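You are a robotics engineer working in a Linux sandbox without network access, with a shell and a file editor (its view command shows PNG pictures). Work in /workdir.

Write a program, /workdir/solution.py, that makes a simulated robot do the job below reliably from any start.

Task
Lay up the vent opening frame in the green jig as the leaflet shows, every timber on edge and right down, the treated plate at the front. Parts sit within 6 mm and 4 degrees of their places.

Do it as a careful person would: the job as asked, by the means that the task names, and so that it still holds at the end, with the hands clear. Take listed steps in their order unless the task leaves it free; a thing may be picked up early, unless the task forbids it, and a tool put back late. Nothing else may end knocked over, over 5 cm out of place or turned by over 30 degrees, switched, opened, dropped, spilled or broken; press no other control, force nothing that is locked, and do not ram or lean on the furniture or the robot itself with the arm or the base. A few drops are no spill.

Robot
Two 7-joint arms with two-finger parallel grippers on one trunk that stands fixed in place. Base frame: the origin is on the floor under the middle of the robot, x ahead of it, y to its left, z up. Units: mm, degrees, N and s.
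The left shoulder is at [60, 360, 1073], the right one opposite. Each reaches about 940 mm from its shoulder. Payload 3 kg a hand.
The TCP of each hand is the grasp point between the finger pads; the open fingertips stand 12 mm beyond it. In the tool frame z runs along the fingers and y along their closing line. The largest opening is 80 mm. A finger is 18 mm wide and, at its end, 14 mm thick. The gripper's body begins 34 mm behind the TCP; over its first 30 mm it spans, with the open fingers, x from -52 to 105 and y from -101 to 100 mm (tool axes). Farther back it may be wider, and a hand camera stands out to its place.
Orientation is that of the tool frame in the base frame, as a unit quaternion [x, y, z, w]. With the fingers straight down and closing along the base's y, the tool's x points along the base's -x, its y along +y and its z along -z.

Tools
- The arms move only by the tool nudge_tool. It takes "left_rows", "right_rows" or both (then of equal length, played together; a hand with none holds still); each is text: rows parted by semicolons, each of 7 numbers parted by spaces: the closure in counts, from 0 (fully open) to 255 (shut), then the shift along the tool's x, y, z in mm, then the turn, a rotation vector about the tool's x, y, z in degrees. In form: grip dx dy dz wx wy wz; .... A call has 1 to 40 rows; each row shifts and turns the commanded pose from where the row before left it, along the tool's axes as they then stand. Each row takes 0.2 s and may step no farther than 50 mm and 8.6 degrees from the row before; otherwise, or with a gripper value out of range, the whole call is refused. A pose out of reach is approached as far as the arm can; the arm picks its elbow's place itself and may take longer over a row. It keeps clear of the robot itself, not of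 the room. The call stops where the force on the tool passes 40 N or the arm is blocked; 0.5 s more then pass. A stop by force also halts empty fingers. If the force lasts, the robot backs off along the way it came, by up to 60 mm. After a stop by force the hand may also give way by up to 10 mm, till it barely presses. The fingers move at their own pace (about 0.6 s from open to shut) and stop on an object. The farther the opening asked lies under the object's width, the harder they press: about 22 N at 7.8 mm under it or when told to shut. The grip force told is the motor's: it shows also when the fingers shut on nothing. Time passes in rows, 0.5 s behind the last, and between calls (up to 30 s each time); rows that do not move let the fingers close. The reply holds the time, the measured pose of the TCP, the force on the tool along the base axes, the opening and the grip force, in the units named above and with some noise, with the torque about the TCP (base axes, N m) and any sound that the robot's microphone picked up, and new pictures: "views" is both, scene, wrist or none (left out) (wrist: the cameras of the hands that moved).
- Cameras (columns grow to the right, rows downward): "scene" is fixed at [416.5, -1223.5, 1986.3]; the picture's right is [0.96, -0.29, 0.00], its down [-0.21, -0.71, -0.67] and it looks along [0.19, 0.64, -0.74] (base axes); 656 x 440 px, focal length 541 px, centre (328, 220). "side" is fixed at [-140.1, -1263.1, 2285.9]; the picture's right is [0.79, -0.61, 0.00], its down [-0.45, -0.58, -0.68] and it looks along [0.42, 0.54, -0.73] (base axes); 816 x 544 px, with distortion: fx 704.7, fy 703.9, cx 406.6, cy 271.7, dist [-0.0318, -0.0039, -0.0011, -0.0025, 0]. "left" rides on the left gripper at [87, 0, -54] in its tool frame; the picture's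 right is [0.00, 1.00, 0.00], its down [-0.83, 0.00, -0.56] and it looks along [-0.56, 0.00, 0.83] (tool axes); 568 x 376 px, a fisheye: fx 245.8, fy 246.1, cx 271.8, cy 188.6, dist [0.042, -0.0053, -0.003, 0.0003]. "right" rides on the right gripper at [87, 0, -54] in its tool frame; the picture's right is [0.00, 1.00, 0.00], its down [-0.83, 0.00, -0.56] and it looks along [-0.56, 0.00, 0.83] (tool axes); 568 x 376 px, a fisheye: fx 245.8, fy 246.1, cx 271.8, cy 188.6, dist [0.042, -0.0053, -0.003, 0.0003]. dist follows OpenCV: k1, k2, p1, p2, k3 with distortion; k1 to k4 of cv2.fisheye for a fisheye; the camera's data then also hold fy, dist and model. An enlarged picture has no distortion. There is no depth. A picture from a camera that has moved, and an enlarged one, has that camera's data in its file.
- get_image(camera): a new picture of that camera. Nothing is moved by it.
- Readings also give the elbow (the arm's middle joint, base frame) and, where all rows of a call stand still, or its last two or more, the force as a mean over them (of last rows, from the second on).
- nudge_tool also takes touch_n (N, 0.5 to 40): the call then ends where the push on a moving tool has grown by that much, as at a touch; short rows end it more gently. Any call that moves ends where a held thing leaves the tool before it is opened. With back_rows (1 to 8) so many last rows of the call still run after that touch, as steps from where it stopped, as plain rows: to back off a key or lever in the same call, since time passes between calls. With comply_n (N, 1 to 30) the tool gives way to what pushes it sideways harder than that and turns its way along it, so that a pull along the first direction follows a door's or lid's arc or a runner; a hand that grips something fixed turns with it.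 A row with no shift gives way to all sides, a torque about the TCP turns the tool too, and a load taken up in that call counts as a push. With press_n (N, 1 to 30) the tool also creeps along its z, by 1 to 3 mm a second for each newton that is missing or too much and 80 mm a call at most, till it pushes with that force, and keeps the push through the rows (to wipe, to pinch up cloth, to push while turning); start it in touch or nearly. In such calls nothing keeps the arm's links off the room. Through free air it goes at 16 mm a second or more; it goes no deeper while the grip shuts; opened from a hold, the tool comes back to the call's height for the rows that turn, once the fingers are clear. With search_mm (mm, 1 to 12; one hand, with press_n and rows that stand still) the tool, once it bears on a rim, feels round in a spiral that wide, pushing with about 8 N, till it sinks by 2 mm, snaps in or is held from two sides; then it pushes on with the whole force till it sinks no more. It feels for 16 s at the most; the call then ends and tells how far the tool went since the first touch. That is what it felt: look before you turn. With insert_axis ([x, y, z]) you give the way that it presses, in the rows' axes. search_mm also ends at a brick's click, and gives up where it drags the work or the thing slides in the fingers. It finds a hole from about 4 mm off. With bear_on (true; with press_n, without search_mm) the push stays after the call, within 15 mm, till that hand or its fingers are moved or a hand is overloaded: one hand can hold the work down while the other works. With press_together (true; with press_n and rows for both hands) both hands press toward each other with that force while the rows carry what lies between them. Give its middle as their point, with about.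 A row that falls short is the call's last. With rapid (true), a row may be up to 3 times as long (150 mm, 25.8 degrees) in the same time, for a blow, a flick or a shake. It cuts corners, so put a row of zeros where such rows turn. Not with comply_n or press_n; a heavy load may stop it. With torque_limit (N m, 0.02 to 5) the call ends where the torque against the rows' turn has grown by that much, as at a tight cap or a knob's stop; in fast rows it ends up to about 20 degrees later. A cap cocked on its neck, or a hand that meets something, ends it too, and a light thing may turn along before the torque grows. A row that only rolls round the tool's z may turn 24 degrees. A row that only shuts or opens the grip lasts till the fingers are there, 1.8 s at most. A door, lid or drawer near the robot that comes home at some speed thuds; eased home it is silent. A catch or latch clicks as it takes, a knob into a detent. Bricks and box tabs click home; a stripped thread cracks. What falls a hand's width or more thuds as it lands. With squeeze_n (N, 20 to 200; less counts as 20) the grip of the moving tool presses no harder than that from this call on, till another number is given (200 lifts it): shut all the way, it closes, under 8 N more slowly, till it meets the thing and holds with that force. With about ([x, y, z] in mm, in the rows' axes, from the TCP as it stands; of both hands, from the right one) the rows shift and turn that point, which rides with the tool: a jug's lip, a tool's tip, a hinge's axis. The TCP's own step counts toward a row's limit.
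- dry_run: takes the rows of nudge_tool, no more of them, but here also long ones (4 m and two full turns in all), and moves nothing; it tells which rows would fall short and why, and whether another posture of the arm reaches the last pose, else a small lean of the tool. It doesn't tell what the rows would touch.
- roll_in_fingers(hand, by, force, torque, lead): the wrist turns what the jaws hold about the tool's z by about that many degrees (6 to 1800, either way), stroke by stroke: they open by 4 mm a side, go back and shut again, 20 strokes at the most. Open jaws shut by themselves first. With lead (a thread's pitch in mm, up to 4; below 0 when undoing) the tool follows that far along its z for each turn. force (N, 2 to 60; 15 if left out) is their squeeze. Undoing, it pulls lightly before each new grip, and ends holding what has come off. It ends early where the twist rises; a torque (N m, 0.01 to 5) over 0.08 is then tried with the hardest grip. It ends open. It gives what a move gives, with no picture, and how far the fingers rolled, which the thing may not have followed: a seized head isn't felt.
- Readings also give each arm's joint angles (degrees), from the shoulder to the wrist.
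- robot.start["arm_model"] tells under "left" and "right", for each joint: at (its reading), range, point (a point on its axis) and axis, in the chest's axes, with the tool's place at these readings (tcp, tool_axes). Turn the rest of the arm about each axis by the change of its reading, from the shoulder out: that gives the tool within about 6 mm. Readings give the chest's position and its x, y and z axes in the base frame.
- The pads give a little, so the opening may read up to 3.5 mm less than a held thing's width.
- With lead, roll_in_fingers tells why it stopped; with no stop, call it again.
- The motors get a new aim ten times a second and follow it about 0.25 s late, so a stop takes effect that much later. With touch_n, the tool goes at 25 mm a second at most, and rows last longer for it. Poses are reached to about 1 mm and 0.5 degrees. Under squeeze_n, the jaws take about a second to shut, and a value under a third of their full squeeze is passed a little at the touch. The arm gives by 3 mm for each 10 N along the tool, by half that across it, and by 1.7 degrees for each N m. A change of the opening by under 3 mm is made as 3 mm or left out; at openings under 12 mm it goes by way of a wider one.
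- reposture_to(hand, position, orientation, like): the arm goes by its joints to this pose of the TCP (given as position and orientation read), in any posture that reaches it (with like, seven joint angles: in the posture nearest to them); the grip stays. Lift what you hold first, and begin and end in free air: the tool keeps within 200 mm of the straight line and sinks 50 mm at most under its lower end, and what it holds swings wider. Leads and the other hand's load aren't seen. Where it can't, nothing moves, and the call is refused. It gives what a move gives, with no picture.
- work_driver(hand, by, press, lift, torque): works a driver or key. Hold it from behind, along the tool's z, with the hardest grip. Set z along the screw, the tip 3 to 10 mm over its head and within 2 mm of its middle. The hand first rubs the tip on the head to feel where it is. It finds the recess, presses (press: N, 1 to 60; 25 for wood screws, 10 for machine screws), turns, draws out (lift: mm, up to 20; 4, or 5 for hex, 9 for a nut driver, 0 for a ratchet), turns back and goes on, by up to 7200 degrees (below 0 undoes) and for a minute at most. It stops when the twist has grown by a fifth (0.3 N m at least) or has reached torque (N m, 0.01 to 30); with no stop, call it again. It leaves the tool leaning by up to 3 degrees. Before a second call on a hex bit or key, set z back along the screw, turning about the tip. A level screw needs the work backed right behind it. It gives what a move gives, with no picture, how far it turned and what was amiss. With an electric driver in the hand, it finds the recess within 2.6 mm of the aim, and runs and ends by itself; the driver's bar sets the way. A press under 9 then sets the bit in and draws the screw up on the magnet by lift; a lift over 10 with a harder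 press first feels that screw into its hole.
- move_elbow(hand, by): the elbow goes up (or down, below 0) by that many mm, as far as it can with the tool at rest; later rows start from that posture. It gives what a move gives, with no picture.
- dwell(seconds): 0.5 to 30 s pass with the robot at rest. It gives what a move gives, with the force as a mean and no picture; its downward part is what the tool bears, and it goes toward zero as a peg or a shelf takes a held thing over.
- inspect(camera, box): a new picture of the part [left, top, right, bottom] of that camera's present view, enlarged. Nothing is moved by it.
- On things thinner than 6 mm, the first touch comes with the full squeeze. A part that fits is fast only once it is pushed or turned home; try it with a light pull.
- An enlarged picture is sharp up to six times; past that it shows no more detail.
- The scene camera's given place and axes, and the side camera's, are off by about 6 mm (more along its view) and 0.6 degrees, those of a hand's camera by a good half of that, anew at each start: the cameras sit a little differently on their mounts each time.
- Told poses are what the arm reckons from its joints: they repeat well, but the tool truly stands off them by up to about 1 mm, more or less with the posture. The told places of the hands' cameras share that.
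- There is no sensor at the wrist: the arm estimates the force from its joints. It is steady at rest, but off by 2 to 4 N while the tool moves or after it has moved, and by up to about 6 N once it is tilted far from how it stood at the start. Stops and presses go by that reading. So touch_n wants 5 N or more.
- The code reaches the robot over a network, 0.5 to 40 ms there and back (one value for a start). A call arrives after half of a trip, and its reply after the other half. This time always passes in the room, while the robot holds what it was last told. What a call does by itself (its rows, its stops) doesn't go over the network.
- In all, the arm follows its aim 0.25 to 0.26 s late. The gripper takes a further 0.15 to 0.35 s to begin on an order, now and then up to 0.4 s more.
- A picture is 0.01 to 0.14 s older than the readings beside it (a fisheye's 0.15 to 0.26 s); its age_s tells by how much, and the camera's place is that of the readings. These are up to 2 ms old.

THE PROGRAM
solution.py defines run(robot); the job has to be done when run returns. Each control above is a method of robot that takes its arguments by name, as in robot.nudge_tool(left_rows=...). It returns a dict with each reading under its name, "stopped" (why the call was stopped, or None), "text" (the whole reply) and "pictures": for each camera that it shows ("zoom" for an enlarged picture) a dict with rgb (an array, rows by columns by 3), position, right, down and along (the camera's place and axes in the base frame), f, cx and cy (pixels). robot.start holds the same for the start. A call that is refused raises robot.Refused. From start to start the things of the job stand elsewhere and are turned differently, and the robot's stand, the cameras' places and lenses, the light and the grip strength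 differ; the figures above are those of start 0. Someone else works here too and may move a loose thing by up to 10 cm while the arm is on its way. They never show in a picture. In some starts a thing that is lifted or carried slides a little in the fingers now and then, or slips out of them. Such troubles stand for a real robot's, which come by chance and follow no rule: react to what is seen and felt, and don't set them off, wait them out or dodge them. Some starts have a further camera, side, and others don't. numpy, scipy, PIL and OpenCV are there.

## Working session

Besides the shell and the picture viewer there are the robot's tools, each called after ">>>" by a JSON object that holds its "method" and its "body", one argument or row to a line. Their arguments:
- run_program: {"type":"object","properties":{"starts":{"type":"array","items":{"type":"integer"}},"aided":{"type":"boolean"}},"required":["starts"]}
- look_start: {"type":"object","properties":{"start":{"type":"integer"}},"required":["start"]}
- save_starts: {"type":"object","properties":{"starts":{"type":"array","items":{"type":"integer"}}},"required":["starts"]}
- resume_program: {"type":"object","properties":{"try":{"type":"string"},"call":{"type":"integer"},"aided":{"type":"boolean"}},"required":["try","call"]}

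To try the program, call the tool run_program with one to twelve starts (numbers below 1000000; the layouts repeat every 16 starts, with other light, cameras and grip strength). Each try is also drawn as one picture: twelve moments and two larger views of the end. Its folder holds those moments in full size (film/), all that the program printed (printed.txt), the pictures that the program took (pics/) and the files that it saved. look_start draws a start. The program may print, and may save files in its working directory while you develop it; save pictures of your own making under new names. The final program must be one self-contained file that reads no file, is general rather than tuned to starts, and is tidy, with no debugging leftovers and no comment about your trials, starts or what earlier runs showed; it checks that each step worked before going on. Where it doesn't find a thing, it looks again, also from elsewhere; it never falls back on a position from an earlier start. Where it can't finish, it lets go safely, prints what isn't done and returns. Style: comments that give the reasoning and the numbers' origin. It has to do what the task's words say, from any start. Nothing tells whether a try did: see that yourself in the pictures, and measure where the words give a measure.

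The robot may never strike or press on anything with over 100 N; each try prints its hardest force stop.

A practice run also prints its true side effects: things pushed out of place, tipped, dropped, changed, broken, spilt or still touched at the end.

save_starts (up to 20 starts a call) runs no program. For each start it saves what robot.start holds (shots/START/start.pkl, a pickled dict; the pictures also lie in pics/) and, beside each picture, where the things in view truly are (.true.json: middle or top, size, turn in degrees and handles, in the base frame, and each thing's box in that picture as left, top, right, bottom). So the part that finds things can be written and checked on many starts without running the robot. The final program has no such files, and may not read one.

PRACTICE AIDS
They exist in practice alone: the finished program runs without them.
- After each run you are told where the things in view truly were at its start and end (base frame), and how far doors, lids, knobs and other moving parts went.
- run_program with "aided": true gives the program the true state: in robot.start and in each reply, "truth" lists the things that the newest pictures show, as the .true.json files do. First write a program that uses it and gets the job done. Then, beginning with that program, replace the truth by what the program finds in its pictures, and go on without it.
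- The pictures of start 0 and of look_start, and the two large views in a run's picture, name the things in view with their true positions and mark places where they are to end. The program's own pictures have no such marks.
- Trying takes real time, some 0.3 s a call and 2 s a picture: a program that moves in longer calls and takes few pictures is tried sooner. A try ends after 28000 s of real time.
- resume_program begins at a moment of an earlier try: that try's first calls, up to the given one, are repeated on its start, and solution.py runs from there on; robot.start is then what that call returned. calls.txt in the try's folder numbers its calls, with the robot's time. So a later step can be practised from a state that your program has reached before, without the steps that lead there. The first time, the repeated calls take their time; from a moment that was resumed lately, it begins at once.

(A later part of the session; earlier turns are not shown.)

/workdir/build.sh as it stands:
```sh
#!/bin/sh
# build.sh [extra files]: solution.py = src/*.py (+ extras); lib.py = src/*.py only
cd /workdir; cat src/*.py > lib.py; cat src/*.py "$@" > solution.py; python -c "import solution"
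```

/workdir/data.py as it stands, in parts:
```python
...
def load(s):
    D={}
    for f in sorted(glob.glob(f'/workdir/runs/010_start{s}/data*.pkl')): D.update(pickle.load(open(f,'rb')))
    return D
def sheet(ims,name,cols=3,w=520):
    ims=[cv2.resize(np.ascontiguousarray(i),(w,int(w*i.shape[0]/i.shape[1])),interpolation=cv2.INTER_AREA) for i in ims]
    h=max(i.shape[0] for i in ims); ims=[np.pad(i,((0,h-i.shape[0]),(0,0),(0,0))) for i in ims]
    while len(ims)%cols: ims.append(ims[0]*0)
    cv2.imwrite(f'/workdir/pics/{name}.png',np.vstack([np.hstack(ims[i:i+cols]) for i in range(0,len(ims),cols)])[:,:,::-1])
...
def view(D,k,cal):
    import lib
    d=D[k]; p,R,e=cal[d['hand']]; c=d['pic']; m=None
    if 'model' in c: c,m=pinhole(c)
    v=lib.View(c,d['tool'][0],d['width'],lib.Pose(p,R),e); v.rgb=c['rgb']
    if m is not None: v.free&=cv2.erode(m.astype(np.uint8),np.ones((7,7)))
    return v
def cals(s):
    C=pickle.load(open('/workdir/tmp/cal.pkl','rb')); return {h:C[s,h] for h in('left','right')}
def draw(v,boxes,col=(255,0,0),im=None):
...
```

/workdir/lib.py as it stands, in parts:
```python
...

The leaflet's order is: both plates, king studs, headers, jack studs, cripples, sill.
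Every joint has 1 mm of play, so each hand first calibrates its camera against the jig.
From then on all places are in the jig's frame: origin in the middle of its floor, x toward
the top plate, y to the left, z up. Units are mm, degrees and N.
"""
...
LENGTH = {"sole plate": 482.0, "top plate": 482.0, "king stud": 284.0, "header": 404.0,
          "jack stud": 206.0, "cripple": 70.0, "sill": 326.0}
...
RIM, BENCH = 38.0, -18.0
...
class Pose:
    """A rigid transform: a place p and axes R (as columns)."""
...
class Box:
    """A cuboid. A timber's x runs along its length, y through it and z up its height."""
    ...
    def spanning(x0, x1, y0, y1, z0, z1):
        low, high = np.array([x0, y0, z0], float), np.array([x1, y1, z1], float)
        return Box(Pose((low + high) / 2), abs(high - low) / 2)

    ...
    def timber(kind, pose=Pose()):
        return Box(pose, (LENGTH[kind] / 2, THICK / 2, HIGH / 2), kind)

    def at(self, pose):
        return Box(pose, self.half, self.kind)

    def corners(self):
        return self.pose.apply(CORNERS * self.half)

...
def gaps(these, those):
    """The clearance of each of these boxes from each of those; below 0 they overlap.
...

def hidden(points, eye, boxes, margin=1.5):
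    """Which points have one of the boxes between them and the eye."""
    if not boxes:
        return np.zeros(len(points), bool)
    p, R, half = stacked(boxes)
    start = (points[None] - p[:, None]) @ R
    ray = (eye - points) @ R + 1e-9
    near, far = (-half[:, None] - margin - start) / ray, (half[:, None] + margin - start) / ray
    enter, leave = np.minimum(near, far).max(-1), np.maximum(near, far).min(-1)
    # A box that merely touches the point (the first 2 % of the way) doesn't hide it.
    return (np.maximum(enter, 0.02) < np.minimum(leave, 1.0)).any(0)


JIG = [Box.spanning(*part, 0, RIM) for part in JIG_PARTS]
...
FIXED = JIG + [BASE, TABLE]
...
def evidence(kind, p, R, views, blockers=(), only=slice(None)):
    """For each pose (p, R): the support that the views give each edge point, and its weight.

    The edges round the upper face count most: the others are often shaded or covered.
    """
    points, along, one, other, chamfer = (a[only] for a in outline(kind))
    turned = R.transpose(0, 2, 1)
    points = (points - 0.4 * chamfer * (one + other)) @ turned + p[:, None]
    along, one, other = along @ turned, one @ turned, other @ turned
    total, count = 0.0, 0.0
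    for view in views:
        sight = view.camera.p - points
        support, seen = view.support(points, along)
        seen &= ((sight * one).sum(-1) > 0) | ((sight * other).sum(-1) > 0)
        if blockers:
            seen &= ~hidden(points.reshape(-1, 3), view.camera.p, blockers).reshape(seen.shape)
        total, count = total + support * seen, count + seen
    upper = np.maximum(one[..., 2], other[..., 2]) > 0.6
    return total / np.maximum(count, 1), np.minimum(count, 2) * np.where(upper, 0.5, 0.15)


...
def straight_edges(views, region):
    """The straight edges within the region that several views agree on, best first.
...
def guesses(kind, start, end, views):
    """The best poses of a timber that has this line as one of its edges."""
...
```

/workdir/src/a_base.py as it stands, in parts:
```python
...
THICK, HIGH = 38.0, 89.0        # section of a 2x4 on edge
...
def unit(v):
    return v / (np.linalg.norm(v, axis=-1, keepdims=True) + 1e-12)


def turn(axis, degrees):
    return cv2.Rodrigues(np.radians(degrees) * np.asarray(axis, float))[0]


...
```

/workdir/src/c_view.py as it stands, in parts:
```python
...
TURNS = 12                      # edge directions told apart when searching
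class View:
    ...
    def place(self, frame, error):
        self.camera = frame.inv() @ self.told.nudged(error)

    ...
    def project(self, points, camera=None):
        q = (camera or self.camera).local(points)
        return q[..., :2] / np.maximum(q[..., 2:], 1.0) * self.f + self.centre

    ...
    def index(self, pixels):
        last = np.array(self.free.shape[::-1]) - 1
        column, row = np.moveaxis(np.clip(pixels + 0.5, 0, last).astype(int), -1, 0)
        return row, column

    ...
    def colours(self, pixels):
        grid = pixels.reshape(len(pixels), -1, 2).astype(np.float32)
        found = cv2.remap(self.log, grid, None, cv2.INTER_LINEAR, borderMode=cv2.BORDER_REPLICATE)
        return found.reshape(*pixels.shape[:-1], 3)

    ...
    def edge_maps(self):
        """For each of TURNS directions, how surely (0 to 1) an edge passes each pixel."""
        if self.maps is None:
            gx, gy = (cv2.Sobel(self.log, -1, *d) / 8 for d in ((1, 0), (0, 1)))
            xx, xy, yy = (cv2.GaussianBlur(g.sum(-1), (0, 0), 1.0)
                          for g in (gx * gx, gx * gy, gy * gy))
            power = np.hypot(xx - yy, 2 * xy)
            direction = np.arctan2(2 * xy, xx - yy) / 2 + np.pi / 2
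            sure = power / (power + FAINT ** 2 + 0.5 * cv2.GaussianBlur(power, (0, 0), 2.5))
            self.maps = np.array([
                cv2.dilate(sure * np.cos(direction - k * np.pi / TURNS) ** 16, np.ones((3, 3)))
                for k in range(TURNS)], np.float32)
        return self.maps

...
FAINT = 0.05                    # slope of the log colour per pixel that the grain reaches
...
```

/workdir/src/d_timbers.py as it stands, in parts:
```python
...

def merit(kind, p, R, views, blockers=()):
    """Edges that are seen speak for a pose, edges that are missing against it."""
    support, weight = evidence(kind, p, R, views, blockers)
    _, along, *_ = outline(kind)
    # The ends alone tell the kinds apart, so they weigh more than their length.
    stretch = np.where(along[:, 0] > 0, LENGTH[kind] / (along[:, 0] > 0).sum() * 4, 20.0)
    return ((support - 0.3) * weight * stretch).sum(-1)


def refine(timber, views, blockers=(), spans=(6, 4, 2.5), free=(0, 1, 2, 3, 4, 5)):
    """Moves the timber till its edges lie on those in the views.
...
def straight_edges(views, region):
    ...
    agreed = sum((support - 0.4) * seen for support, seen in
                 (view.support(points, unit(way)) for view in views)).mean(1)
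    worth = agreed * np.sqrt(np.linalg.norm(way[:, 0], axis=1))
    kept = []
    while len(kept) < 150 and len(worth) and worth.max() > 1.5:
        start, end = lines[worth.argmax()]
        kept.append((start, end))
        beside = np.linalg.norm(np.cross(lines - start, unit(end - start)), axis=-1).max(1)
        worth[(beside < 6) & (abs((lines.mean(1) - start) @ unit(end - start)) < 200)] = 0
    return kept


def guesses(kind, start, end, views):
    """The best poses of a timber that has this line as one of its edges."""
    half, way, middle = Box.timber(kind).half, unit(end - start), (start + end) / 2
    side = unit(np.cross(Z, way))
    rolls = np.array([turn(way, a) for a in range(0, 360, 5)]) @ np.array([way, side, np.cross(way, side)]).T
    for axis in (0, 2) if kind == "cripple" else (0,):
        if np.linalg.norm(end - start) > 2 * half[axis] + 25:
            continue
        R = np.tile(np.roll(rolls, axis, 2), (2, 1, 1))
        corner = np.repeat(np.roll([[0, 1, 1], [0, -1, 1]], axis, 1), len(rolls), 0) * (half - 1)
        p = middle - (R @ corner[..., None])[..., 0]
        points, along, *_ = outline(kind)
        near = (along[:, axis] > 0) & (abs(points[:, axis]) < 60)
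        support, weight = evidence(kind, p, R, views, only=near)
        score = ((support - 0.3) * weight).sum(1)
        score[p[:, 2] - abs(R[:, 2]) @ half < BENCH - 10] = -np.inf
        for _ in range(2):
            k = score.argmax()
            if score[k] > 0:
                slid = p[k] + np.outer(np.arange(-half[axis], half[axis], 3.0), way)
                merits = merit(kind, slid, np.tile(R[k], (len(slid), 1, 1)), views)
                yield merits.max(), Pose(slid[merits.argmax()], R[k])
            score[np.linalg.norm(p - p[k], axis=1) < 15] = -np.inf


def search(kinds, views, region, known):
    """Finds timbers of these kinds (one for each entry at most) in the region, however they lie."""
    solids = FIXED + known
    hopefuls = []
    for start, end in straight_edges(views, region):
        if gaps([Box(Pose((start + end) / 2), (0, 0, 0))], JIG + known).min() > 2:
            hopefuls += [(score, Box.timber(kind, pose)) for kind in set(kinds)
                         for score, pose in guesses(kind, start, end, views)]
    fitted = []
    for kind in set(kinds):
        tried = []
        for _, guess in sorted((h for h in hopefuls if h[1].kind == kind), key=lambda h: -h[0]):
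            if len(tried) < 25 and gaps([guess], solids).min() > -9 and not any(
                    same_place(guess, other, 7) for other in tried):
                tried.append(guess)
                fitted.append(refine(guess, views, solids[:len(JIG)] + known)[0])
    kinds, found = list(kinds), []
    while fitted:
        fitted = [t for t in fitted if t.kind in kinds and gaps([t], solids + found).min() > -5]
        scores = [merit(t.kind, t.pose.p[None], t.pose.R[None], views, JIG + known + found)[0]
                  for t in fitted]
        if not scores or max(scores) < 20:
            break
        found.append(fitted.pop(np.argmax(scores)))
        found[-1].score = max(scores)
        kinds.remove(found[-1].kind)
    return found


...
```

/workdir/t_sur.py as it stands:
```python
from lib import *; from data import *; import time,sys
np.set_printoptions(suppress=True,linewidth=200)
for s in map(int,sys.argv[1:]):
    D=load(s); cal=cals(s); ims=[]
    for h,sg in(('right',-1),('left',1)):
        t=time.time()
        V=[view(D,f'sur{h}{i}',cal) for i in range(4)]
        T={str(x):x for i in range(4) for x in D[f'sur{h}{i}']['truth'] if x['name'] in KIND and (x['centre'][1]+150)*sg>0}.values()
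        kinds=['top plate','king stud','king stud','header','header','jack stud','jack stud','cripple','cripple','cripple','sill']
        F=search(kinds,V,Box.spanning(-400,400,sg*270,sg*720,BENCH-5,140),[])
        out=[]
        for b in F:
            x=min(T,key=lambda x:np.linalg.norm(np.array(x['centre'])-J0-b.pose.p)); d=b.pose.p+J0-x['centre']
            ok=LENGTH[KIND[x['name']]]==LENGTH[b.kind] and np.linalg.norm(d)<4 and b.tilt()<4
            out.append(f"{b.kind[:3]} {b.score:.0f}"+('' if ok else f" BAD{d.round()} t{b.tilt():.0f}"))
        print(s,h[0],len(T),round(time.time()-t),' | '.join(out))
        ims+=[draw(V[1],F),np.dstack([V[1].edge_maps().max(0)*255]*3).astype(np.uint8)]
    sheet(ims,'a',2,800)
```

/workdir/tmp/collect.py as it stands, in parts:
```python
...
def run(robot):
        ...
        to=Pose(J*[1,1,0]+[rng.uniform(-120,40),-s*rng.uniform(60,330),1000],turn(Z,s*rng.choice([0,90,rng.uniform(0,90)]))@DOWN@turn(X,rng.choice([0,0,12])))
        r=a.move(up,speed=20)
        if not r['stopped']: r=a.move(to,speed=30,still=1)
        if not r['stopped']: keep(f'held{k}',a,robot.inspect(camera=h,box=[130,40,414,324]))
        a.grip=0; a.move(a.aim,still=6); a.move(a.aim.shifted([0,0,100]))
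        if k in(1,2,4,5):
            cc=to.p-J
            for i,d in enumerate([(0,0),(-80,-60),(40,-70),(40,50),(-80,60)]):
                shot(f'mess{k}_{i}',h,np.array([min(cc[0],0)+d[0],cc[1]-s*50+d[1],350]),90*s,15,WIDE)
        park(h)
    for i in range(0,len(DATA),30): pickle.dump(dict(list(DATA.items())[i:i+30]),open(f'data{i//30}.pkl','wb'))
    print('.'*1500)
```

View /workdir/pics/a.png

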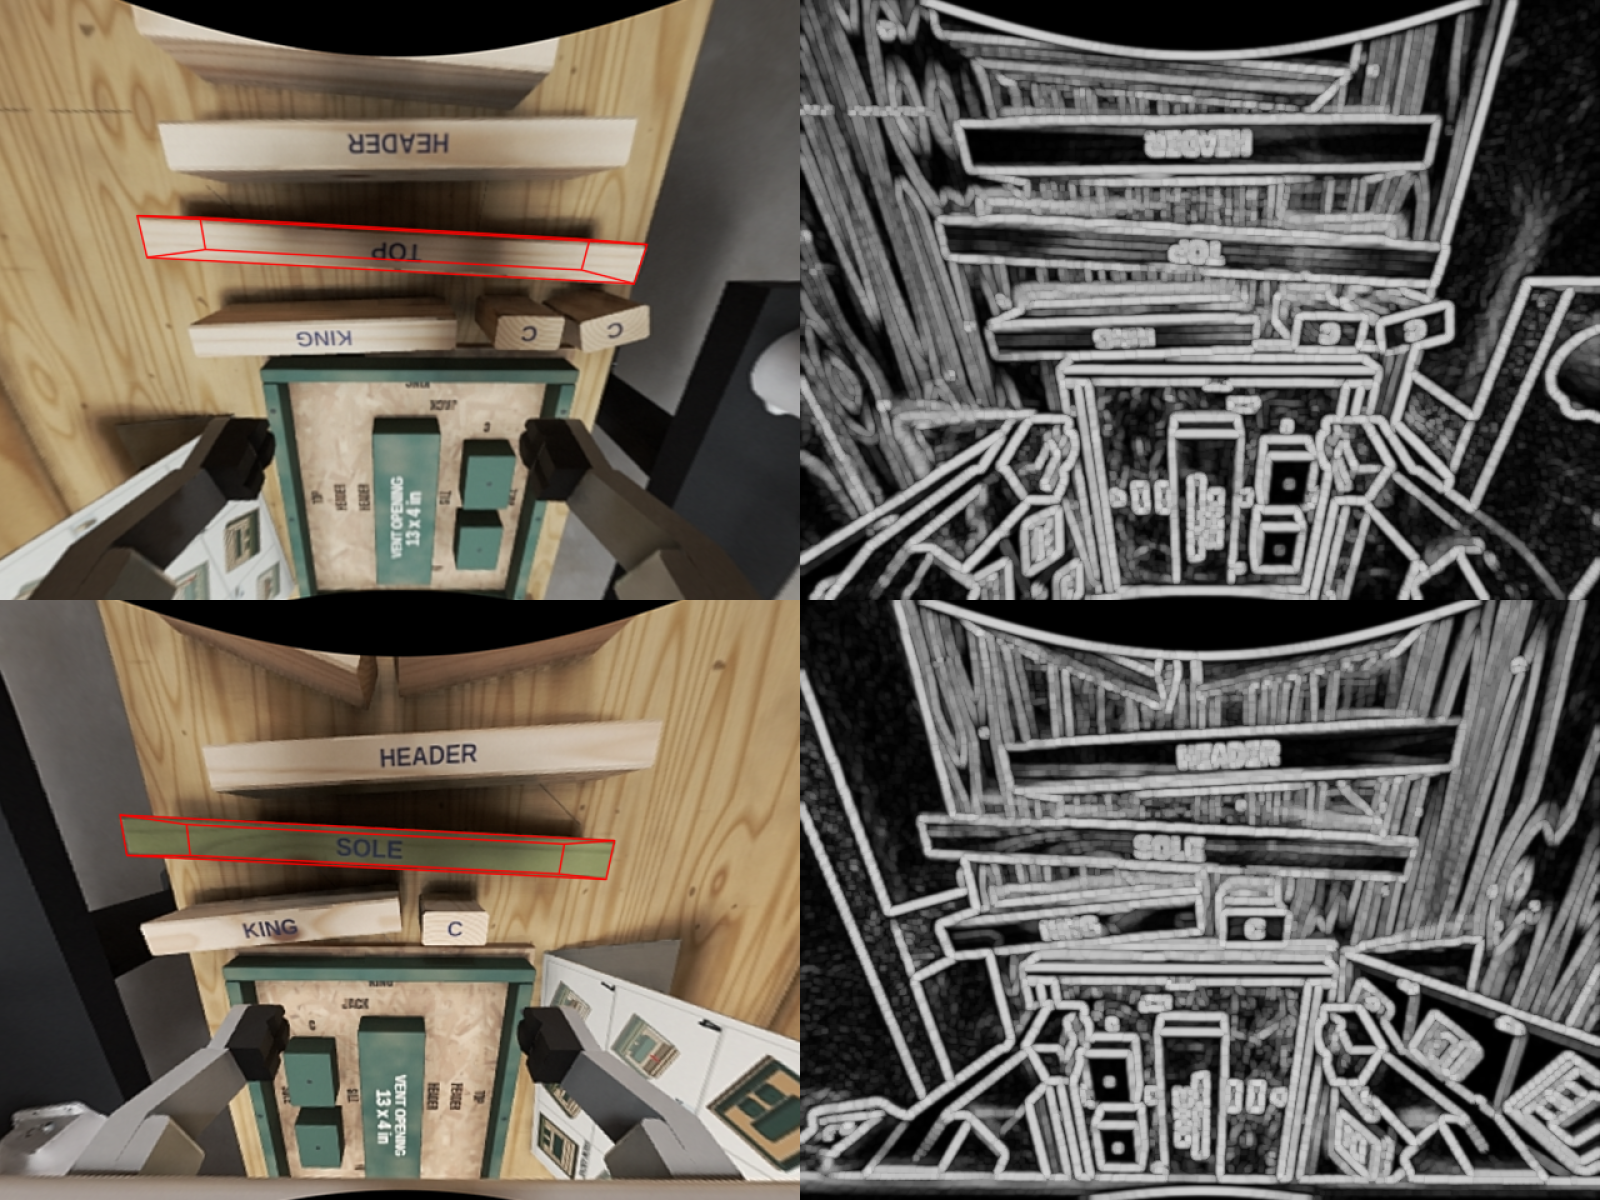

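```bash
cd /workdir; python - <<'E'
from lib import *; from data import *
np.set_printoptions(suppress=True,linewidth=200,precision=1)
D=load(0); cal=cals(0); V=[view(D,f'surright{i}',cal) for i in range(4)]
L=straight_edges(V,Box.spanning(-400,400,-270,-720,BENCH-5,140)); print(len(L))
for a,b in L[:12]: print(a,b)
for k in('header','king stud'):
  G=sorted([g for a,b in L[:30] for g in guesses(k,a,b,V)],key=lambda g:-g[0])
  for sc,p in G[:4]: print(k,round(sc),p.p,p.R[2],gaps([Box.timber(k,p)],FIXED).min())
t=Box.timber('header',Pose([30,-499,26.5])); u=Box.timber('top plate',Pose([32,-408,26.5])); print(gaps([t],FIXED+[u]))
E
```

```text
150
[-209.  -416.4   66.9] [ 261.5 -439.2   68.6]
[-209.  -416.4   66.9] [ 261.5 -439.2   68.6]
[-209.  -416.4   66.9] [ 261.5 -439.2   68.6]
[-209.  -416.4   66.9] [ 261.5 -439.2   68.6]
[-209.  -416.4   66.9] [ 261.5 -439.2   68.6]
[-209.  -416.4   66.9] [ 261.5 -439.2   68.6]
[-209.  -416.4   66.9] [ 261.5 -439.2   68.6]
[-209.  -416.4   66.9] [ 261.5 -439.2   68.6]
[-209.  -416.4   66.9] [ 261.5 -439.2   68.6]
[-209.  -416.4   66.9] [ 261.5 -439.2   68.6]
[-209.  -416.4   66.9] [ 261.5 -439.2   68.6]
[-209.  -416.4   66.9] [ 261.5 -439.2   68.6]
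[[238. 238. 722. 218. 317. 500. 356. 206.   0.  53.]]
```

```bash
cd /workdir; python - <<'E'
s=open('src/d_timbers.py').read()
s=s.replace('''        worth[(beside < 6) & (abs((lines.mean(1) - start) @ unit(end - start)) < 200)] = 0
''','''        apart = np.linalg.norm(lines.mean(1) - (start + end) / 2, axis=1)
        worth[(beside < 6) & (apart < np.linalg.norm(end - start) / 2 + 10)] = 0
''')
open('src/d_timbers.py','w').write(s)
s=open('src/c_view.py').read()
s=s.replace("power + FAINT ** 2 + 0.5","power + 2 * FAINT ** 2 + 0.5")
open('src/c_view.py','w').write(s)
E
./build.sh; python t_sur.py 0 1 3 5 6 9 10 13
```

```text
0 r 6 13 top 509 | hea 478 | hea 351 BAD[-72.   7.   6.] t17 | sil 268 BAD[-1. -8.  5.] t11 | jac 133 BAD[-61.  55.  89.] t45
0 l 6 13 top 508 | hea 481 | kin 357 | jac 222 | cri 164 BAD[-1. -4. -0.] t6 | cri 42 BAD[-35. -47.  91.] t82
1 r 6 12 top 474 | hea 455 | kin 333 | cri 152 | cri 145 | jac 139 BAD[ 75. -35.  63.] t46
1 l 6 13 hea 472 | top 457 | kin 352 BAD[-2. -3.  2.] t7 | jac 243 | jac 224 | cri 153 | cri 55 BAD[-88.  39.  10.] t88 | cri 41 BAD[58. 26. 83.] t88
3 r 6 13 top 490 | hea 478 | kin 262 BAD[17. -2. 13.] t10 | sil 222 BAD[87. 25.  7.] t28 | cri 141 | cri 61 BAD[-11. -39.   7.] t87 | cri 57 BAD[100.   5.   6.] t90
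3 l 6 13 top 465 | hea 442 | kin 333 BAD[-2. -5.  1.] t9 | hea 244 BAD[-37. -40.   6.] t4 | cri 121 BAD[-59. -15.   7.] t90 | cri 92 BAD[-65.  -6.   6.] t85 | cri 91 BAD[-2. -4.  1.] t5
5 r 6 13 top 491 | hea 490 | sil 303 | kin 283 BAD[-1.  7.  2.] t12 | cri 149 | cri 124
5 l 6 13 top 435 | hea 427 | kin 289 BAD[-1. -2.  1.] t4 | jac 211 | jac 143 BAD[-1.  5.  1.] t6 | cri 50 BAD[  0. -24.  24.] t88
6 r 6 13 top 526 | hea 500 | sil 315 BAD[-98.  19.   2.] t43 | cri 148 | cri 58 BAD[-10.  56.  46.] t88
6 l 6 14 hea 438 | top 432 BAD[-1. -4.  2.] t7 | kin 322 | jac 262 | jac 236
9 r 6 15 top 565 | hea 458 | kin 318 BAD[-0.  3.  2.] t8 | sil 311 BAD[-0. -6.  2.] t8 | cri 159 | cri 121 BAD[-1. 10.  3.] t17 | cri 53 BAD[41. 39. 88.] t90
9 l 6 14 hea 418 | top 398 | hea 281 BAD[-37.  39.   1.] t3 | sil 245 BAD[ 99. -11.  -3.] t46 | jac 219 | kin 157 BAD[75. 32. 53.] t59
10 r 6 14 top 464 | hea 433 | kin 304 BAD[-1.  5.  1.] t9 | sil 271 BAD[-0. -7.  6.] t11 | cri 156 | cri 141 | jac 126 BAD[-70.  55.  94.] t44
10 l 6 14 top 537 | hea 480 | kin 339 BAD[-2. -4.  0.] t7 | jac 249 | kin 196 BAD[-4. 40.  3.] t6 | jac 167 BAD[ 0.  3. -1.] t4 | cri 34 BAD[ 7. -5. 11.] t87
13 r 6 14 top 538 BAD[-0.  5.  1.] t7 | hea 513 | kin 337 BAD[-1. -4.  1.] t3 | sil 309 BAD[ 1. -3.  2.] t4 | cri 100 BAD[13. 13. 30.] t86 | cri 33 BAD[27. -4. 28.] t87
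13 l 6 14 top 502 | hea 438 | kin 280 BAD[-2. -3.  2.] t8 | jac 224 | jac 215 | cri 127
```

```bash
cd /workdir; python - <<'E'
s=open('src/d_timbers.py').read()
i=s.index('def search(')
s=s[:i]+'''def ink(colours):
    """How much bluer than wood the log colours are: over 0 on a label."""
    return colours[..., 2] - np.maximum(colours[..., 0], colours[..., 1]) + 0.03


def by_labels(kinds, views, region):
    """Guesses at timbers that stand on the bench: each has a blue label in its top's middle."""
    step, top = 1.5, BENCH + HIGH
    (x0, y0, _), (x1, y1, _) = region.corners()[[0, -1]]
    grid = np.stack(np.meshgrid(np.arange(x0, x1, step), np.arange(y0, y1, step), [top]), -1)[:, :, 0]
    votes, count = 0.0, 0.0
    for view in views:
        pixels = view.project(grid)
        blue, seen = ink(view.colours(pixels)), view.free[view.index(pixels)]
        votes, count = votes + (blue > cv2.blur(blue, (25, 25)) + 0.12) * seen, count + seen
    letters = ((votes >= 0.6 * count) & (count >= 2)).astype(np.uint8)
    number, words = cv2.connectedComponents(cv2.dilate(letters, np.ones((7, 7))))
    R = np.array([turn(Z, a) for a in np.arange(0, 180, 1.0)])
    for word in range(1, number):
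        spots = grid[(words == word) & (letters > 0)][:, :2].astype(np.float32)
        middle, size, _ = cv2.minAreaRect(spots)
        if len(spots) < 15 or not 9 < min(size) < 30 or max(size) > 130:
            continue
        p = np.tile([*middle, top - HIGH / 2], (len(R), 1))
        for kind in set(kinds):
            if (kind == "cripple") == (max(size) < 32):
                yield Box.timber(kind, Pose(p[0], R[merit(kind, p, R, views).argmax()]))


def by_edges(kinds, views, region, known):
    """Guesses at timbers that lie anyhow, from their straight edges."""
    lines = [(a, b) for a, b in straight_edges(views, region)
             if gaps([Box(Pose((a + b) / 2), (0, 0, 0))], JIG + known).min() > 2]
    for kind in set(kinds):
        tried = []
        for _, pose in sorted((g for a, b in lines for g in guesses(kind, a, b, views)),
                              key=lambda guess: -guess[0]):
            guess = Box.timber(kind, pose)
            if len(tried) < 30 and gaps([guess], FIXED + known).min() > -9 and not any(
                    same_place(guess, other, 7) for other in tried):
                tried.append(guess)
        yield from tried


def same_place(one, other, tolerance):
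    apart = np.linalg.norm(one.corners()[:, None] - other.corners(), axis=-1)
    return apart.min(1).max() < tolerance


def levelled(timber, solids):
    """The timber turned square onto its lowest face, at rest on what is under it."""
    R = timber.pose.R
    axis = abs(R[2]).argmax()
    up = R[:, axis] * np.sign(R[2, axis])
    square = turn(unit(np.cross(up, Z)), np.degrees(np.arccos(min(up[2], 1.0)))) @ R
    # The upper face is what was seen best, so its middle stays where it is.
    top = timber.pose.p + up * timber.half[axis]
    levels = [b.corners()[:, 2].max() + 2 * timber.half[axis] for b in solids]
    top[2] = min(levels, key=lambda z: abs(z - top[2]))
    return timber.at(Pose(top - Z * timber.half[axis], square)), axis


def fits(guess, views, known):
    """The guess fitted freely and, if it is nearly level, also fitted as lying level."""
    free = refine(guess, views, JIG + known)[0] if abs(guess.pose.R[2]).max() < 1 else guess
    yield free
    level, axis = levelled(free, FIXED + known)
    if abs(free.pose.R[2]).max() > np.cos(np.radians(20)) and same_place(free, level, 30):
        yield refine(level, views, JIG + known, free=[(axis + 1) % 3, (axis + 2) % 3, axis + 3])[0]


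def choose(candidates, kinds, views, known):
    """The best supported candidates that can all be there at once, and at rest."""
    found = []

    def worth(timber):
        gap = gaps([timber], FIXED + known + found)[0]
        level = abs(timber.pose.R[2]).max() > 0.99999
        if gap.min() < -5 or (gap < 5).sum() < (1 if level else 2):
            return 0.0
        return merit(timber.kind, timber.pose.p[None], timber.pose.R[None], views,
                     JIG + known + found)[0] * (1.0 if level else 0.85)

    while True:
        taken = [t.kind for t in found]
        candidates = [t for t in candidates if taken.count(t.kind) < kinds.count(t.kind)]
        worths = [worth(t) for t in candidates]
        if max(worths, default=0) < 20:
            return found
        found.append(candidates.pop(np.argmax(worths)))
        found[-1].score = max(worths)


def search(kinds, views, region, known, fallen):
    """Finds timbers of these kinds in the region: standing on the bench or, if fallen, anyhow."""
    hunches = list(by_labels(kinds, views, region))
    if fallen:
        hunches += by_edges(kinds, views, region, known)
    return choose([t for guess in hunches for t in fits(guess, views, known)], kinds, views, known)

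'''
s=s.replace("return ((support - 0.3) * weight * stretch).sum(-1)","return (np.log((support + 0.1) / 0.4) * weight * stretch).sum(-1)")
s=s.replace('''        for _ in range(2):
            k = score.argmax()
            if score[k] > 0:
                slid = p[k] + np.outer(np.arange(-half[axis], half[axis], 3.0), way)
                merits = merit(kind, slid, np.tile(R[k], (len(slid), 1, 1)), views)
                yield merits.max(), Pose(slid[merits.argmax()], R[k])
            score[np.linalg.norm(p - p[k], axis=1) < 15] = -np.inf
''','''        score[::18] *= 1.2      # most timbers end up on a face
        for _ in range(3):
            k = score.argmax()
            if score[k] > 0:
                slid = p[k] + np.outer(np.arange(-half[axis], half[axis], 3.0), way)
                merits = merit(kind, slid, np.tile(R[k], (len(slid), 1, 1)), views)
                yield merits.max(), Pose(slid[merits.argmax()], R[k])
            score[np.linalg.norm(p - p[k], axis=1) < 15] = -np.inf
''')
open('src/d_timbers.py','w').write(s)
s=open('t_sur.py').read()
s=s.replace("BENCH-5,140),[])","BENCH-5,140),[],sys.argv[1]=='1')").replace("sys.argv[1:]","sys.argv[2:]").replace("np.linalg.norm(d)<4","np.linalg.norm(d)<2")
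open('t_sur.py','w').write(s)
E
./build.sh; python t_sur.py 0 0 1 3 5 6 9 10 13
```

```text
0 r 6 2 top 893 | hea 419 BAD[15. -1.  0.] t0
0 l 6 2 top 900 | hea 812 | kin 604 BAD[-2.  0.  0.] t0 | jac 443 | jac 345 BAD[-2.  1.  0.] t0 | cri 272
1 r 6 1 top 818
1 l 6 1 top 808 BAD[-3.  1.  0.] t0 | hea 453 BAD[13. -0.  0.] t0 | jac 431 BAD[-2.  1.  0.] t0 | jac 386 BAD[-3. -0.  0.] t0
3 r 6 1 sil 545 BAD[-2. -1.  0.] t0
3 l 6 2 top 786 BAD[-2.  0.  0.] t0 | hea 761 | jac 377 BAD[-3. -0.  0.] t0 | jac 368 BAD[-3.  1.  0.] t0
5 r 6 1 top 814
5 l 6 2 top 758 | hea 376 BAD[14.  0.  0.] t0 | cri 226 BAD[-2.  1.  0.] t0
6 r 6 1 
6 l 6 2 top 737 BAD[-2.  1.  0.] t0 | kin 532 BAD[-2.  1.  0.] t0 | jac 399 BAD[-2. -0.  0.] t0 | hea 360 BAD[12.  1.  0.] t0 | jac 182 BAD[16. -1.  0.] t0
9 r 6 2 top 959 | sil 531
9 l 6 2 top 708
10 r 6 1 sil 526
10 l 6 2 top 851 BAD[-2.  1.  0.] t0 | jac 292
13 r 6 1 kin 51 BAD[ 0. -8.  0.] t0
13 l 6 2 top 873 | hea 765 BAD[-2. -0.  1.] t0 | jac 392 BAD[-2.  0.  0.] t0
```

```bash
cd /workdir; python - <<'E'
from lib import *; from data import *
ims=[]
for s,h,sg in((0,'right',-1),(6,'right',-1),(9,'left',1)):
    D=load(s); cal=cals(s); V=[view(D,f'sur{h}{i}',cal) for i in range(4)]
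    region=Box.spanning(-300,330,sg*280,sg*680,0,1)
    step, top = 1.5, BENCH + HIGH
    (x0, y0, _), (x1, y1, _) = region.corners()[[0, -1]]
    grid = np.stack(np.meshgrid(np.arange(x0, x1, step), np.arange(y0, y1, step), [top]), -1)[:, :, 0]
    votes=count=0; m=0
    for v in V:
        px=v.project(grid); c=v.colours(px); b=ink(c); seen=v.free[v.index(px)]
        votes=votes+(b>cv2.blur(b,(25,25))+.12)*seen; count=count+seen; m=m+b*seen
    ims+=[(np.exp(V[1].colours(V[1].project(grid)))-12).clip(0,255).astype(np.uint8),np.dstack([((m/np.maximum(count,1))*200+180).clip(0,255)]*3).astype(np.uint8),np.dstack([votes/np.maximum(count,1)*255]*3).astype(np.uint8)]
sheet(ims,'a',3,560)
E
```

```text
(no output)
```

View /workdir/pics/a.png

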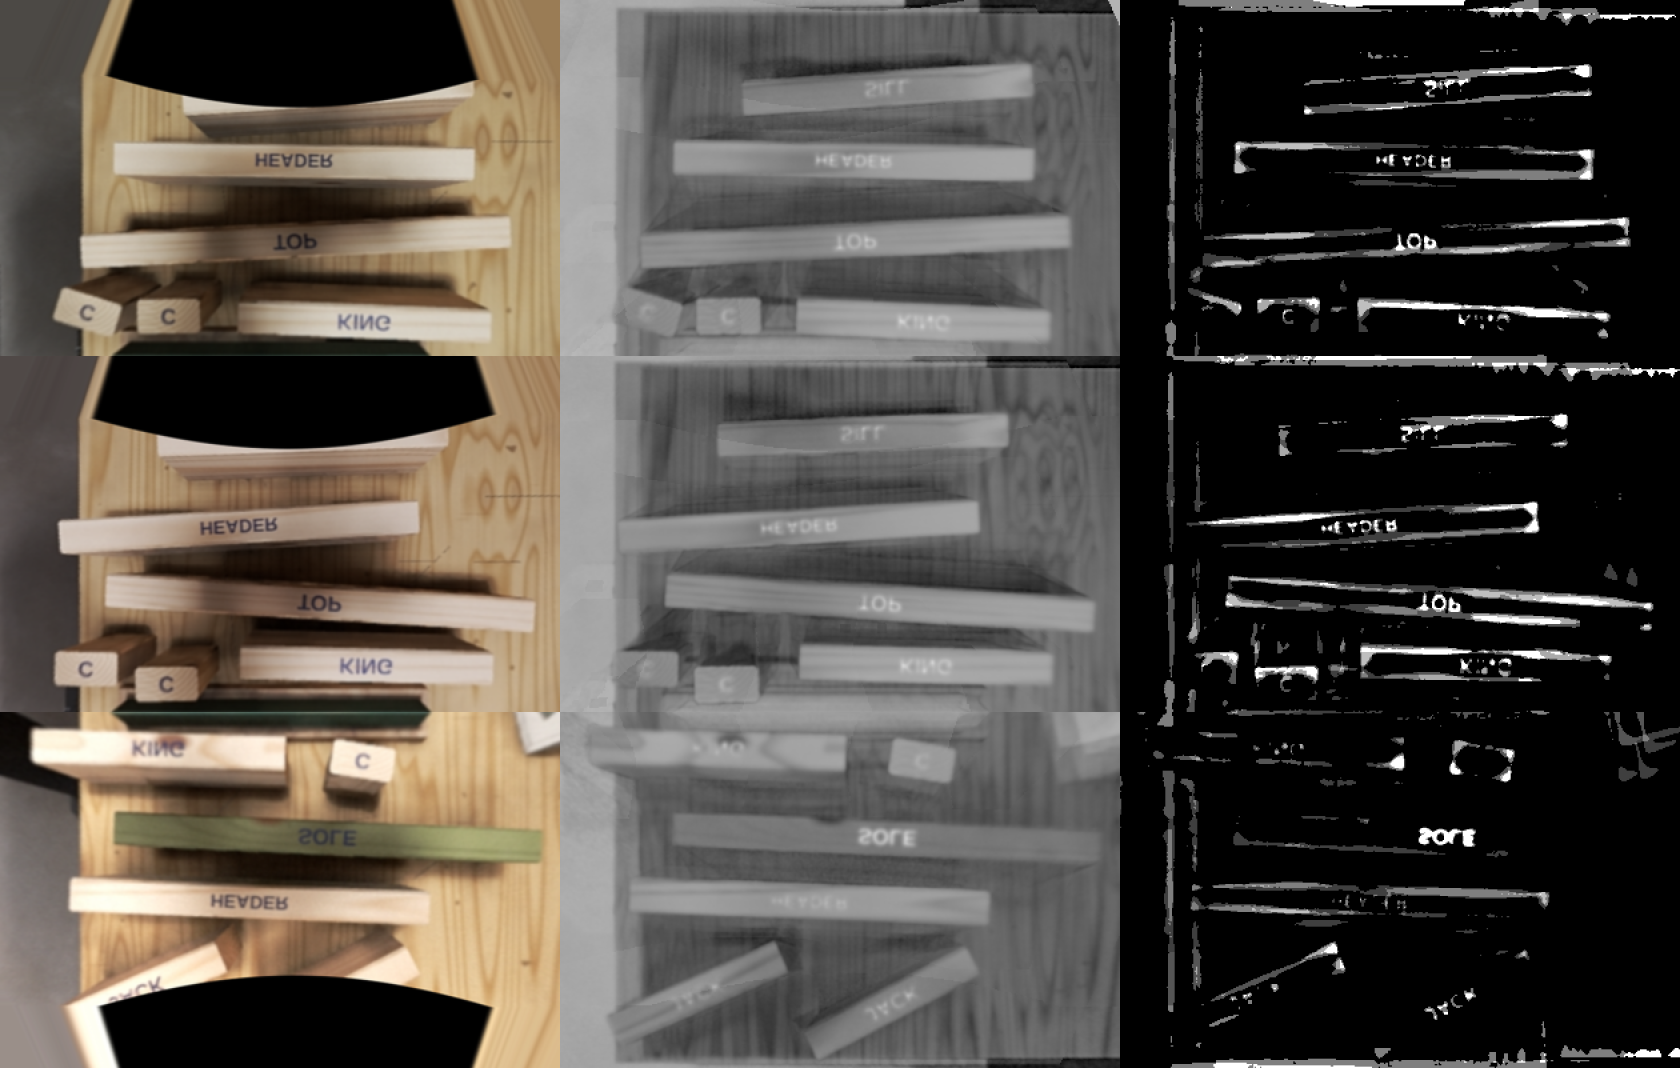

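```bash
cd /workdir; python - <<'E'
s=open('src/d_timbers.py').read()
i=s.index('def ink('); j=s.index('def by_edges(')
s=s[:i]+'''def by_outline(kinds, views, region, rest, up):
    """Guesses at timbers that lie level at the height rest, with their axis number up upright.

    The edges of all views are laid over each other in the plane of the upper face, and
    its rectangle is tried at every place and heading.
    """
    step, depth = 2.0, Box.timber("cripple").half[up]
    size = int(2 * np.linalg.norm(region.half[:2]) / step)
    span = (np.arange(size) - size / 2) * step
    grid = np.stack(np.meshgrid(span, span, [rest + 2 * depth]), -1)[:, :, 0]
    inside = (abs(grid[..., :2]) < region.half[:2]).all(-1)
    origin = np.append(region.pose.p[:2], 0)
    odds = np.zeros((TURNS, size, size), np.float32)
    for k in range(TURNS):
        seen = [view.support(grid[inside] + origin, turn(Z, 180 * k / TURNS) @ X) for view in views]
        count = sum(free for _, free in seen)
        support = sum(support * free for support, free in seen) / np.maximum(count, 1)
        odds[k][inside] = log_odds(support) * np.minimum(count, 2)
    axes = np.roll(np.eye(3), 2 - up, 0)
    hits = []
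    for heading in range(180):
        warp = cv2.getRotationMatrix2D((size / 2, size / 2), heading, 1)
        ways = [cv2.warpAffine(odds[round(a * TURNS / 180) % TURNS], warp, (size, size))
                for a in (heading, heading + 90)]
        for kind in set(kinds):
            half = np.rint((axes @ Box.timber(kind).half - 1)[:2] / step).astype(int)
            score = 0.0
            for i, way in enumerate(ways):
                window = np.where(np.arange(2) == i, 2 * half[i] - 3, 1)
                # As in merit, a short side counts for at least 80 mm.
                side = cv2.blur(way, tuple(window.tolist())) * max(half[i], 20)
                score = score + np.roll(side, half[1 - i], i) + np.roll(side, -half[1 - i], i)
            for _ in range(3):
                _, best, _, (u, v) = cv2.minMaxLoc(score)
                cv2.circle(score, (u, v), 12, 0, -1)
                R = turn(Z, heading)
                hits.append((best, kind, Pose(origin + R @ (span[u], span[v], rest + depth), R @ axes)))
    return distinct(hits, 8)


def distinct(hits, most):
    """Of (score, kind, pose): for each kind, the best that aren't nearly the same place."""
    kept = {}
    for score, kind, pose in sorted(hits, key=lambda hit: -hit[0]):
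        guess, others = Box.timber(kind, pose), kept.setdefault(kind, [])
        if score > 0 and len(others) < most and gaps([guess], FIXED).min() > -9 and not any(
                same_place(guess, other, 12) for other in others):
            others.append(guess)
    return [guess for others in kept.values() for guess in others]


def by_edges(kinds, views, region, known):
    """Guesses at timbers that lie anyhow, from their straight edges."""
    return distinct([(score, kind, pose) for a, b in straight_edges(views, region)
                     if gaps([Box(Pose((a + b) / 2), (0, 0, 0))], JIG + known).min() > 2
                     for kind in set(kinds) for score, pose in guesses(kind, a, b, views)
                     if gaps([Box.timber(kind, pose)], FIXED + known).min() > -9], 30)


'''+s[s.index('def same_place('):]
s=s.replace("(np.log((support + 0.1) / 0.4) * weight","(log_odds(support) * weight")
s=s.replace('''def merit(kind, p, R, views, blockers=()):
    """Edges that are seen speak for a pose, edges that are missing against it."""
''','''def log_odds(support):
    """An edge that is seen speaks for a pose, and one that is missing strongly against it."""
    return np.log((support + 0.1) / 0.4)


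def merit(kind, p, R, views, blockers=()):
''')
s=s.replace("list(by_labels(kinds, views, region))","by_outline(kinds, views, region, BENCH, 2)")
open('src/d_timbers.py','w').write(s)
s=open('t_sur.py').read()
s=s.replace("np.linalg.norm(d)<2","np.linalg.norm(d)<4")
open('t_sur.py','w').write(s)
E
./build.sh; python t_sur.py 0 0 1 3 5 6 9 10 13
```

```text
0 r 6 5 top 893 | hea 820 | kin 593 | sil 550 | cri 272 | cri 251 | cri 60 BAD[ 52. -29.   0.] t0
0 l 6 5 top 900 | hea 812 | kin 605 | jac 441 | jac 353 | cri 275 | sil 272 BAD[-46. -33.   1.] t0
1 r 6 6 top 818 | hea 770 | kin 573 | sil 381 | cri 264 | cri 239
1 l 6 5 hea 824 | top 815 | kin 589 | jac 431 | jac 385 | sil 336 BAD[29. 47.  0.] t0 | cri 244
3 r 6 6 top 866 | hea 803 | kin 571 | sil 545 | hea 503 BAD[ 0. 36.  0.] t0 | cri 239 | cri 233 | cri 78 BAD[67.  7.  0.] t0
3 l 6 5 top 786 | hea 761 | kin 528 | jac 377 | jac 367 | kin 312 BAD[24. 43.  0.] t0 | cri 233 | sil 100 BAD[-233. -151.    0.] t0 | cri 77 BAD[-74. -10.   0.] t0 | cri 61 BAD[-45. -61.   0.] t0
5 r 6 5 hea 846 | top 820 | sil 559 | kin 551 | hea 401 BAD[19. 35.  0.] t0 | cri 227 | cri 205 | cri 22 BAD[36. 39.  0.] t0
5 l 6 5 top 758 | hea 729 | kin 521 | jac 389 | jac 315 | cri 234 | kin 84 BAD[-1. 37.  0.] t0 | sil 81 BAD[-270. -141.    0.] t0
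6 r 6 5 top 907 | hea 839 | kin 609 | sil 523 | kin 289 BAD[-48.  34.   0.] t0 | cri 249 | cri 251 | cri 33 BAD[ 53. -48.   0.] t0
6 l 6 5 hea 759 | top 737 | kin 531 | jac 439 | jac 388 | hea 188 BAD[ 77. -37.   0.] t0 | cri 116
9 r 6 5 top 959 | hea 784 | kin 604 | sil 531 | cri 278 | cri 251 | cri 68 BAD[-55. -12.   0.] t0
9 l 6 5 hea 723 | top 708 | kin 618 | sil 384 BAD[ 25. -38.   0.] t0 | jac 381 | jac 294 | cri 227 | kin 76 BAD[-232. -118.    0.] t0
10 r 6 5 top 827 | hea 744 | kin 594 | sil 537 | cri 261 | cri 245 | cri 46 BAD[  4. -41.   0.] t0
10 l 6 5 top 852 | hea 810 | kin 557 | jac 421 | hea 375 BAD[-31. -35.   0.] t0 | jac 292 | cri 225 | kin 65 BAD[-214.  -97.    0.] t0
13 r 6 6 hea 846 | top 879 | hea 635 BAD[-57.  -2.   0.] t0 | sil 548 | kin 347 BAD[  2. -40.   0.] t0 | cri 243 | cri 109 BAD[  3. -40.   0.] t0
13 l 6 5 top 873 | hea 765 | kin 522 | jac 399 | jac 385 | kin 348 BAD[-9. 43.  0.] t0 | cri 227
```

```bash
cd /workdir; python - <<'E'
s=open('src/d_timbers.py').read()
i=s.index('def choose('); j=s.index('def search(')
s=s[:i]+'''def choose(candidates, kinds, views, known):
    """The best supported set of candidates that can all be there at once, and at rest."""
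    def worth(timber, others):
        gap = gaps([timber], FIXED + others)[0]
        level = abs(timber.pose.R[2]).max() > 0.99999
        if gap.min() < -5 or (gap < 5).sum() < (1 if level else 2):
            return 0.0
        return merit(timber.kind, timber.pose.p[None], timber.pose.R[None], views,
                     JIG + others)[0] * (1.0 if level else 0.9)

    def greedy(power):
        found, total, rest = [], 0.0, candidates
        while True:
            taken = [t.kind for t in found]
            rest = [t for t in rest if taken.count(t.kind) < kinds.count(t.kind)]
            worths = np.array([worth(t, known + found) for t in rest])
            # A clear outline earns 0.7 for each mm of its length, one made of other edges 0.2.
            sizes = np.array([2 * LENGTH[t.kind] + 180 for t in rest])
            ranks = worths / sizes ** power * (worths > 0.25 * sizes)
            if not ranks.any():
                return total, found
            found.append(rest.pop(ranks.argmax()))
            found[-1].score = worths[ranks.argmax()]
            total += worths[ranks.argmax()]

    # Longest first may join two timbers into one; clearest first may take a part for the whole.
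    return max(greedy(0), greedy(1), key=lambda result: result[0])[1]


'''+s[j:]
s=s.replace('''            seen &= ~hidden(points.reshape(-1, 3), view.camera.p, blockers).reshape(seen.shape)
''','''            # An edge that already belongs to a blocker can't be counted again.
            covered = hidden(points.reshape(-1, 3), view.camera.p, blockers, margin=3, skip=0)
            seen &= ~covered.reshape(seen.shape)
''')
open('src/d_timbers.py','w').write(s)
s=open('src/b_boxes.py').read()
s=s.replace('''def hidden(points, eye, boxes, margin=1.5):
    """Which points have one of the boxes between them and the eye."""''','''def hidden(points, eye, boxes, margin=1.5, skip=0.02):
    """Which points have one of the boxes between them and the eye.

    The first part of the way is skipped, so that a box that merely touches doesn't hide.
    """''').replace('''    # A box that merely touches the point (the first 2 % of the way) doesn't hide it.
''','').replace("np.maximum(enter, 0.02)","np.maximum(enter, skip)")
open('src/b_boxes.py','w').write(s)
E
./build.sh; cat > t_mess.py <<'E'
from lib import *; from data import *; import time,sys
np.set_printoptions(suppress=True,linewidth=200)
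ims=[]
for s in map(int,sys.argv[1:]):
    D=load(s); cal=cals(s)
    for k in (1,2,4,5):
        if f'mess{k}_0' not in D: continue
        t=time.time(); V=[view(D,f'mess{k}_{i}',cal) for i in range(5)]
        T=list({str(x):x for i in range(5) for x in D[f'mess{k}_{i}']['truth'] if x['name'] in KIND}.values())
        mid=np.mean([v.camera.p for v in V],0)*[1,1,0]+[0,(50 if D[f'mess{k}_0']['hand']=='right' else -50),0]
        known=[]; lost=[]
        for x in T:
            c=np.array(x['centre'])-J0+[-1,0,0]
            if x['tilt']==0 and abs(c[2]-26)<1.5 and x['name']!='': known.append(Box.timber(KIND[x['name']],Pose(c,turn(Z,x['yaw']))))
            elif (abs(c-mid)[:2]<200).all(): lost.append((KIND[x['name']],c,x['tilt']))
        if not lost: continue
        F=search([l[0] for l in lost],V,Box(Pose(mid+[0,0,90]),(380,380,115)),known,True)
        out=[]
        for kind,c,tilt in lost:
            b=min([b for b in F if LENGTH[b.kind]==LENGTH[kind]],key=lambda b:np.linalg.norm(b.pose.p-c),default=None)
            out.append(f'{kind[:3]} t{tilt} '+('MISSING' if b is None else f'{b.score:.0f} d{np.linalg.norm(b.pose.p-c):.0f} dt{b.tilt()-min(tilt,180-tilt):.0f}'+(' BAD' if np.linalg.norm(b.pose.p-c)>6 else '')))
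        print(s,k,round(time.time()-t),' | '.join(out),flush=True)
        if any('BAD' in o or 'MISS' in o for o in out):
            im=draw(V[0],F,im=draw(V[0],known,(0,0,255))); cv2.putText(im,f'{s} {k}',(5,25),0,1,(255,255,0),2); cv2.imwrite(f'pics/m{s}_{k}.png',im[:,:,::-1])
E
rm -f pics/m*.png; (OMP_NUM_THREADS=1 python t_sur.py 0 0 1 3 5 6 9 10 13; OMP_NUM_THREADS=1 python t_mess.py 10 13) > tmp/o1 & OMP_NUM_THREADS=1 python t_mess.py 0 1 3 5 6 9 > tmp/o2; wait; cat tmp/o1 tmp/o2
```

```text
0 r 6 5 top 893 | hea 820 | kin 587 | sil 551 | cri 253 | cri 242
0 l 6 5 top 888 | hea 812 | kin 592 | jac 441 | jac 353 | cri 264
1 r 6 5 top 795 | hea 770 | kin 578 | sil 381 | cri 264 | cri 244
1 l 6 5 hea 824 | top 815 | kin 562 | jac 431 | jac 388 | cri 258
3 r 6 5 top 839 | hea 803 | kin 556 | sil 545 | cri 236 | cri 233
3 l 6 5 hea 761 | top 786 | cri 234 | kin 528 | jac 377 | jac 367
5 r 6 5 hea 846 | cri 231 | top 813 | cri 255 | kin 553 | sil 559
5 l 6 5 top 758 | hea 729 | kin 510 | jac 389 | jac 315 | cri 213
6 r 6 5 cri 276 | hea 839 | cri 259 | top 901 | kin 607 | sil 523
6 l 6 5 hea 759 | top 737 | kin 529 | jac 439 | jac 378 | cri 132
9 r 6 5 top 959 | hea 784 | kin 604 | sil 531 | cri 278 | cri 251
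9 l 6 5 kin 620 | hea 723 | cri 230 | jac 381 | top 707 | jac 294
10 r 6 5 top 827 | hea 744 | kin 580 | sil 538 | cri 254 | cri 250
10 l 6 5 top 795 | hea 810 | kin 528 | jac 421 | jac 292 | cri 228
13 r 6 5 hea 846 | cri 247 | kin 575 | top 876 | cri 243 | sil 548
13 l 6 5 top 873 | hea 765 | kin 522 | jac 399 | jac 385 | cri 225
10 1 8 top t90 907 d1 dt-0
10 2 6 kin t8 454 d1 dt1
10 4 12 top t90 789 d1 dt-0 | hea t0 560 d0 dt0
10 5 9 kin t60 442 d1 dt0 | jac t90 MISSING
13 1 8 top t90 699 d1 dt-1
13 2 7 kin t90 536 d1 dt-0
13 4 13 top t90 620 d1 dt-0 | hea t87 681 d2 dt-1
13 5 10 kin t90 471 d0 dt-0 | jac t33 259 d0 dt0
0 1 8 top t0 819 d1 dt0
0 4 15 top t0 781 d1 dt0 | hea t70 686 d2 dt0 | cri t90 167 d1 dt-0
0 5 11 sol t90 738 d0 dt-0 | jac t90 452 d1 dt-0
1 1 4 cri t90 285 d0 dt-0
1 4 7 hea t112 494 d1 dt-0
1 5 10 sol t0 552 d1 dt0 | jac t123 274 d1 dt0
3 1 8 top t92 756 d1 dt0
3 4 12 top t90 470 d0 dt-0 | hea t0 586 d1 dt0
3 5 14 sol t90 762 d1 dt-0 | kin t90 240 d392 dt-0 BAD | jac t90 MISSING
5 1 7 top t90 534 d9 dt-0 BAD
5 5 7 sol t9 584 d1 dt-0
6 1 9 top t13 854 d1 dt0
6 4 15 top t0 493 d2 dt0 | hea t13 657 d5 dt-2 | cri t90 280 d1 dt-0
6 5 7 kin t90 605 d1 dt-0
9 1 14 top t62 797 d2 dt4 | kin t90 375 d1 dt-0 | cri t90 110 d4 dt-0 | cri t90 246 d1 dt-0
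9 4 15 top t62 625 d2 dt0 | hea t4 641 d1 dt-0 | cri t90 258 d135 dt-0 BAD | cri t90 258 d1 dt-0
9 5 10 sol t90 613 d1 dt-0 | jac t0 318 d1 dt0
```

```bash
cd /workdir
python -c "
from data import *
sheet([cv2.imread(f)[:,:,::-1] for f in sorted(glob.glob('pics/m*.png'))],'a',4,450)"
```

```text
(no output)
```

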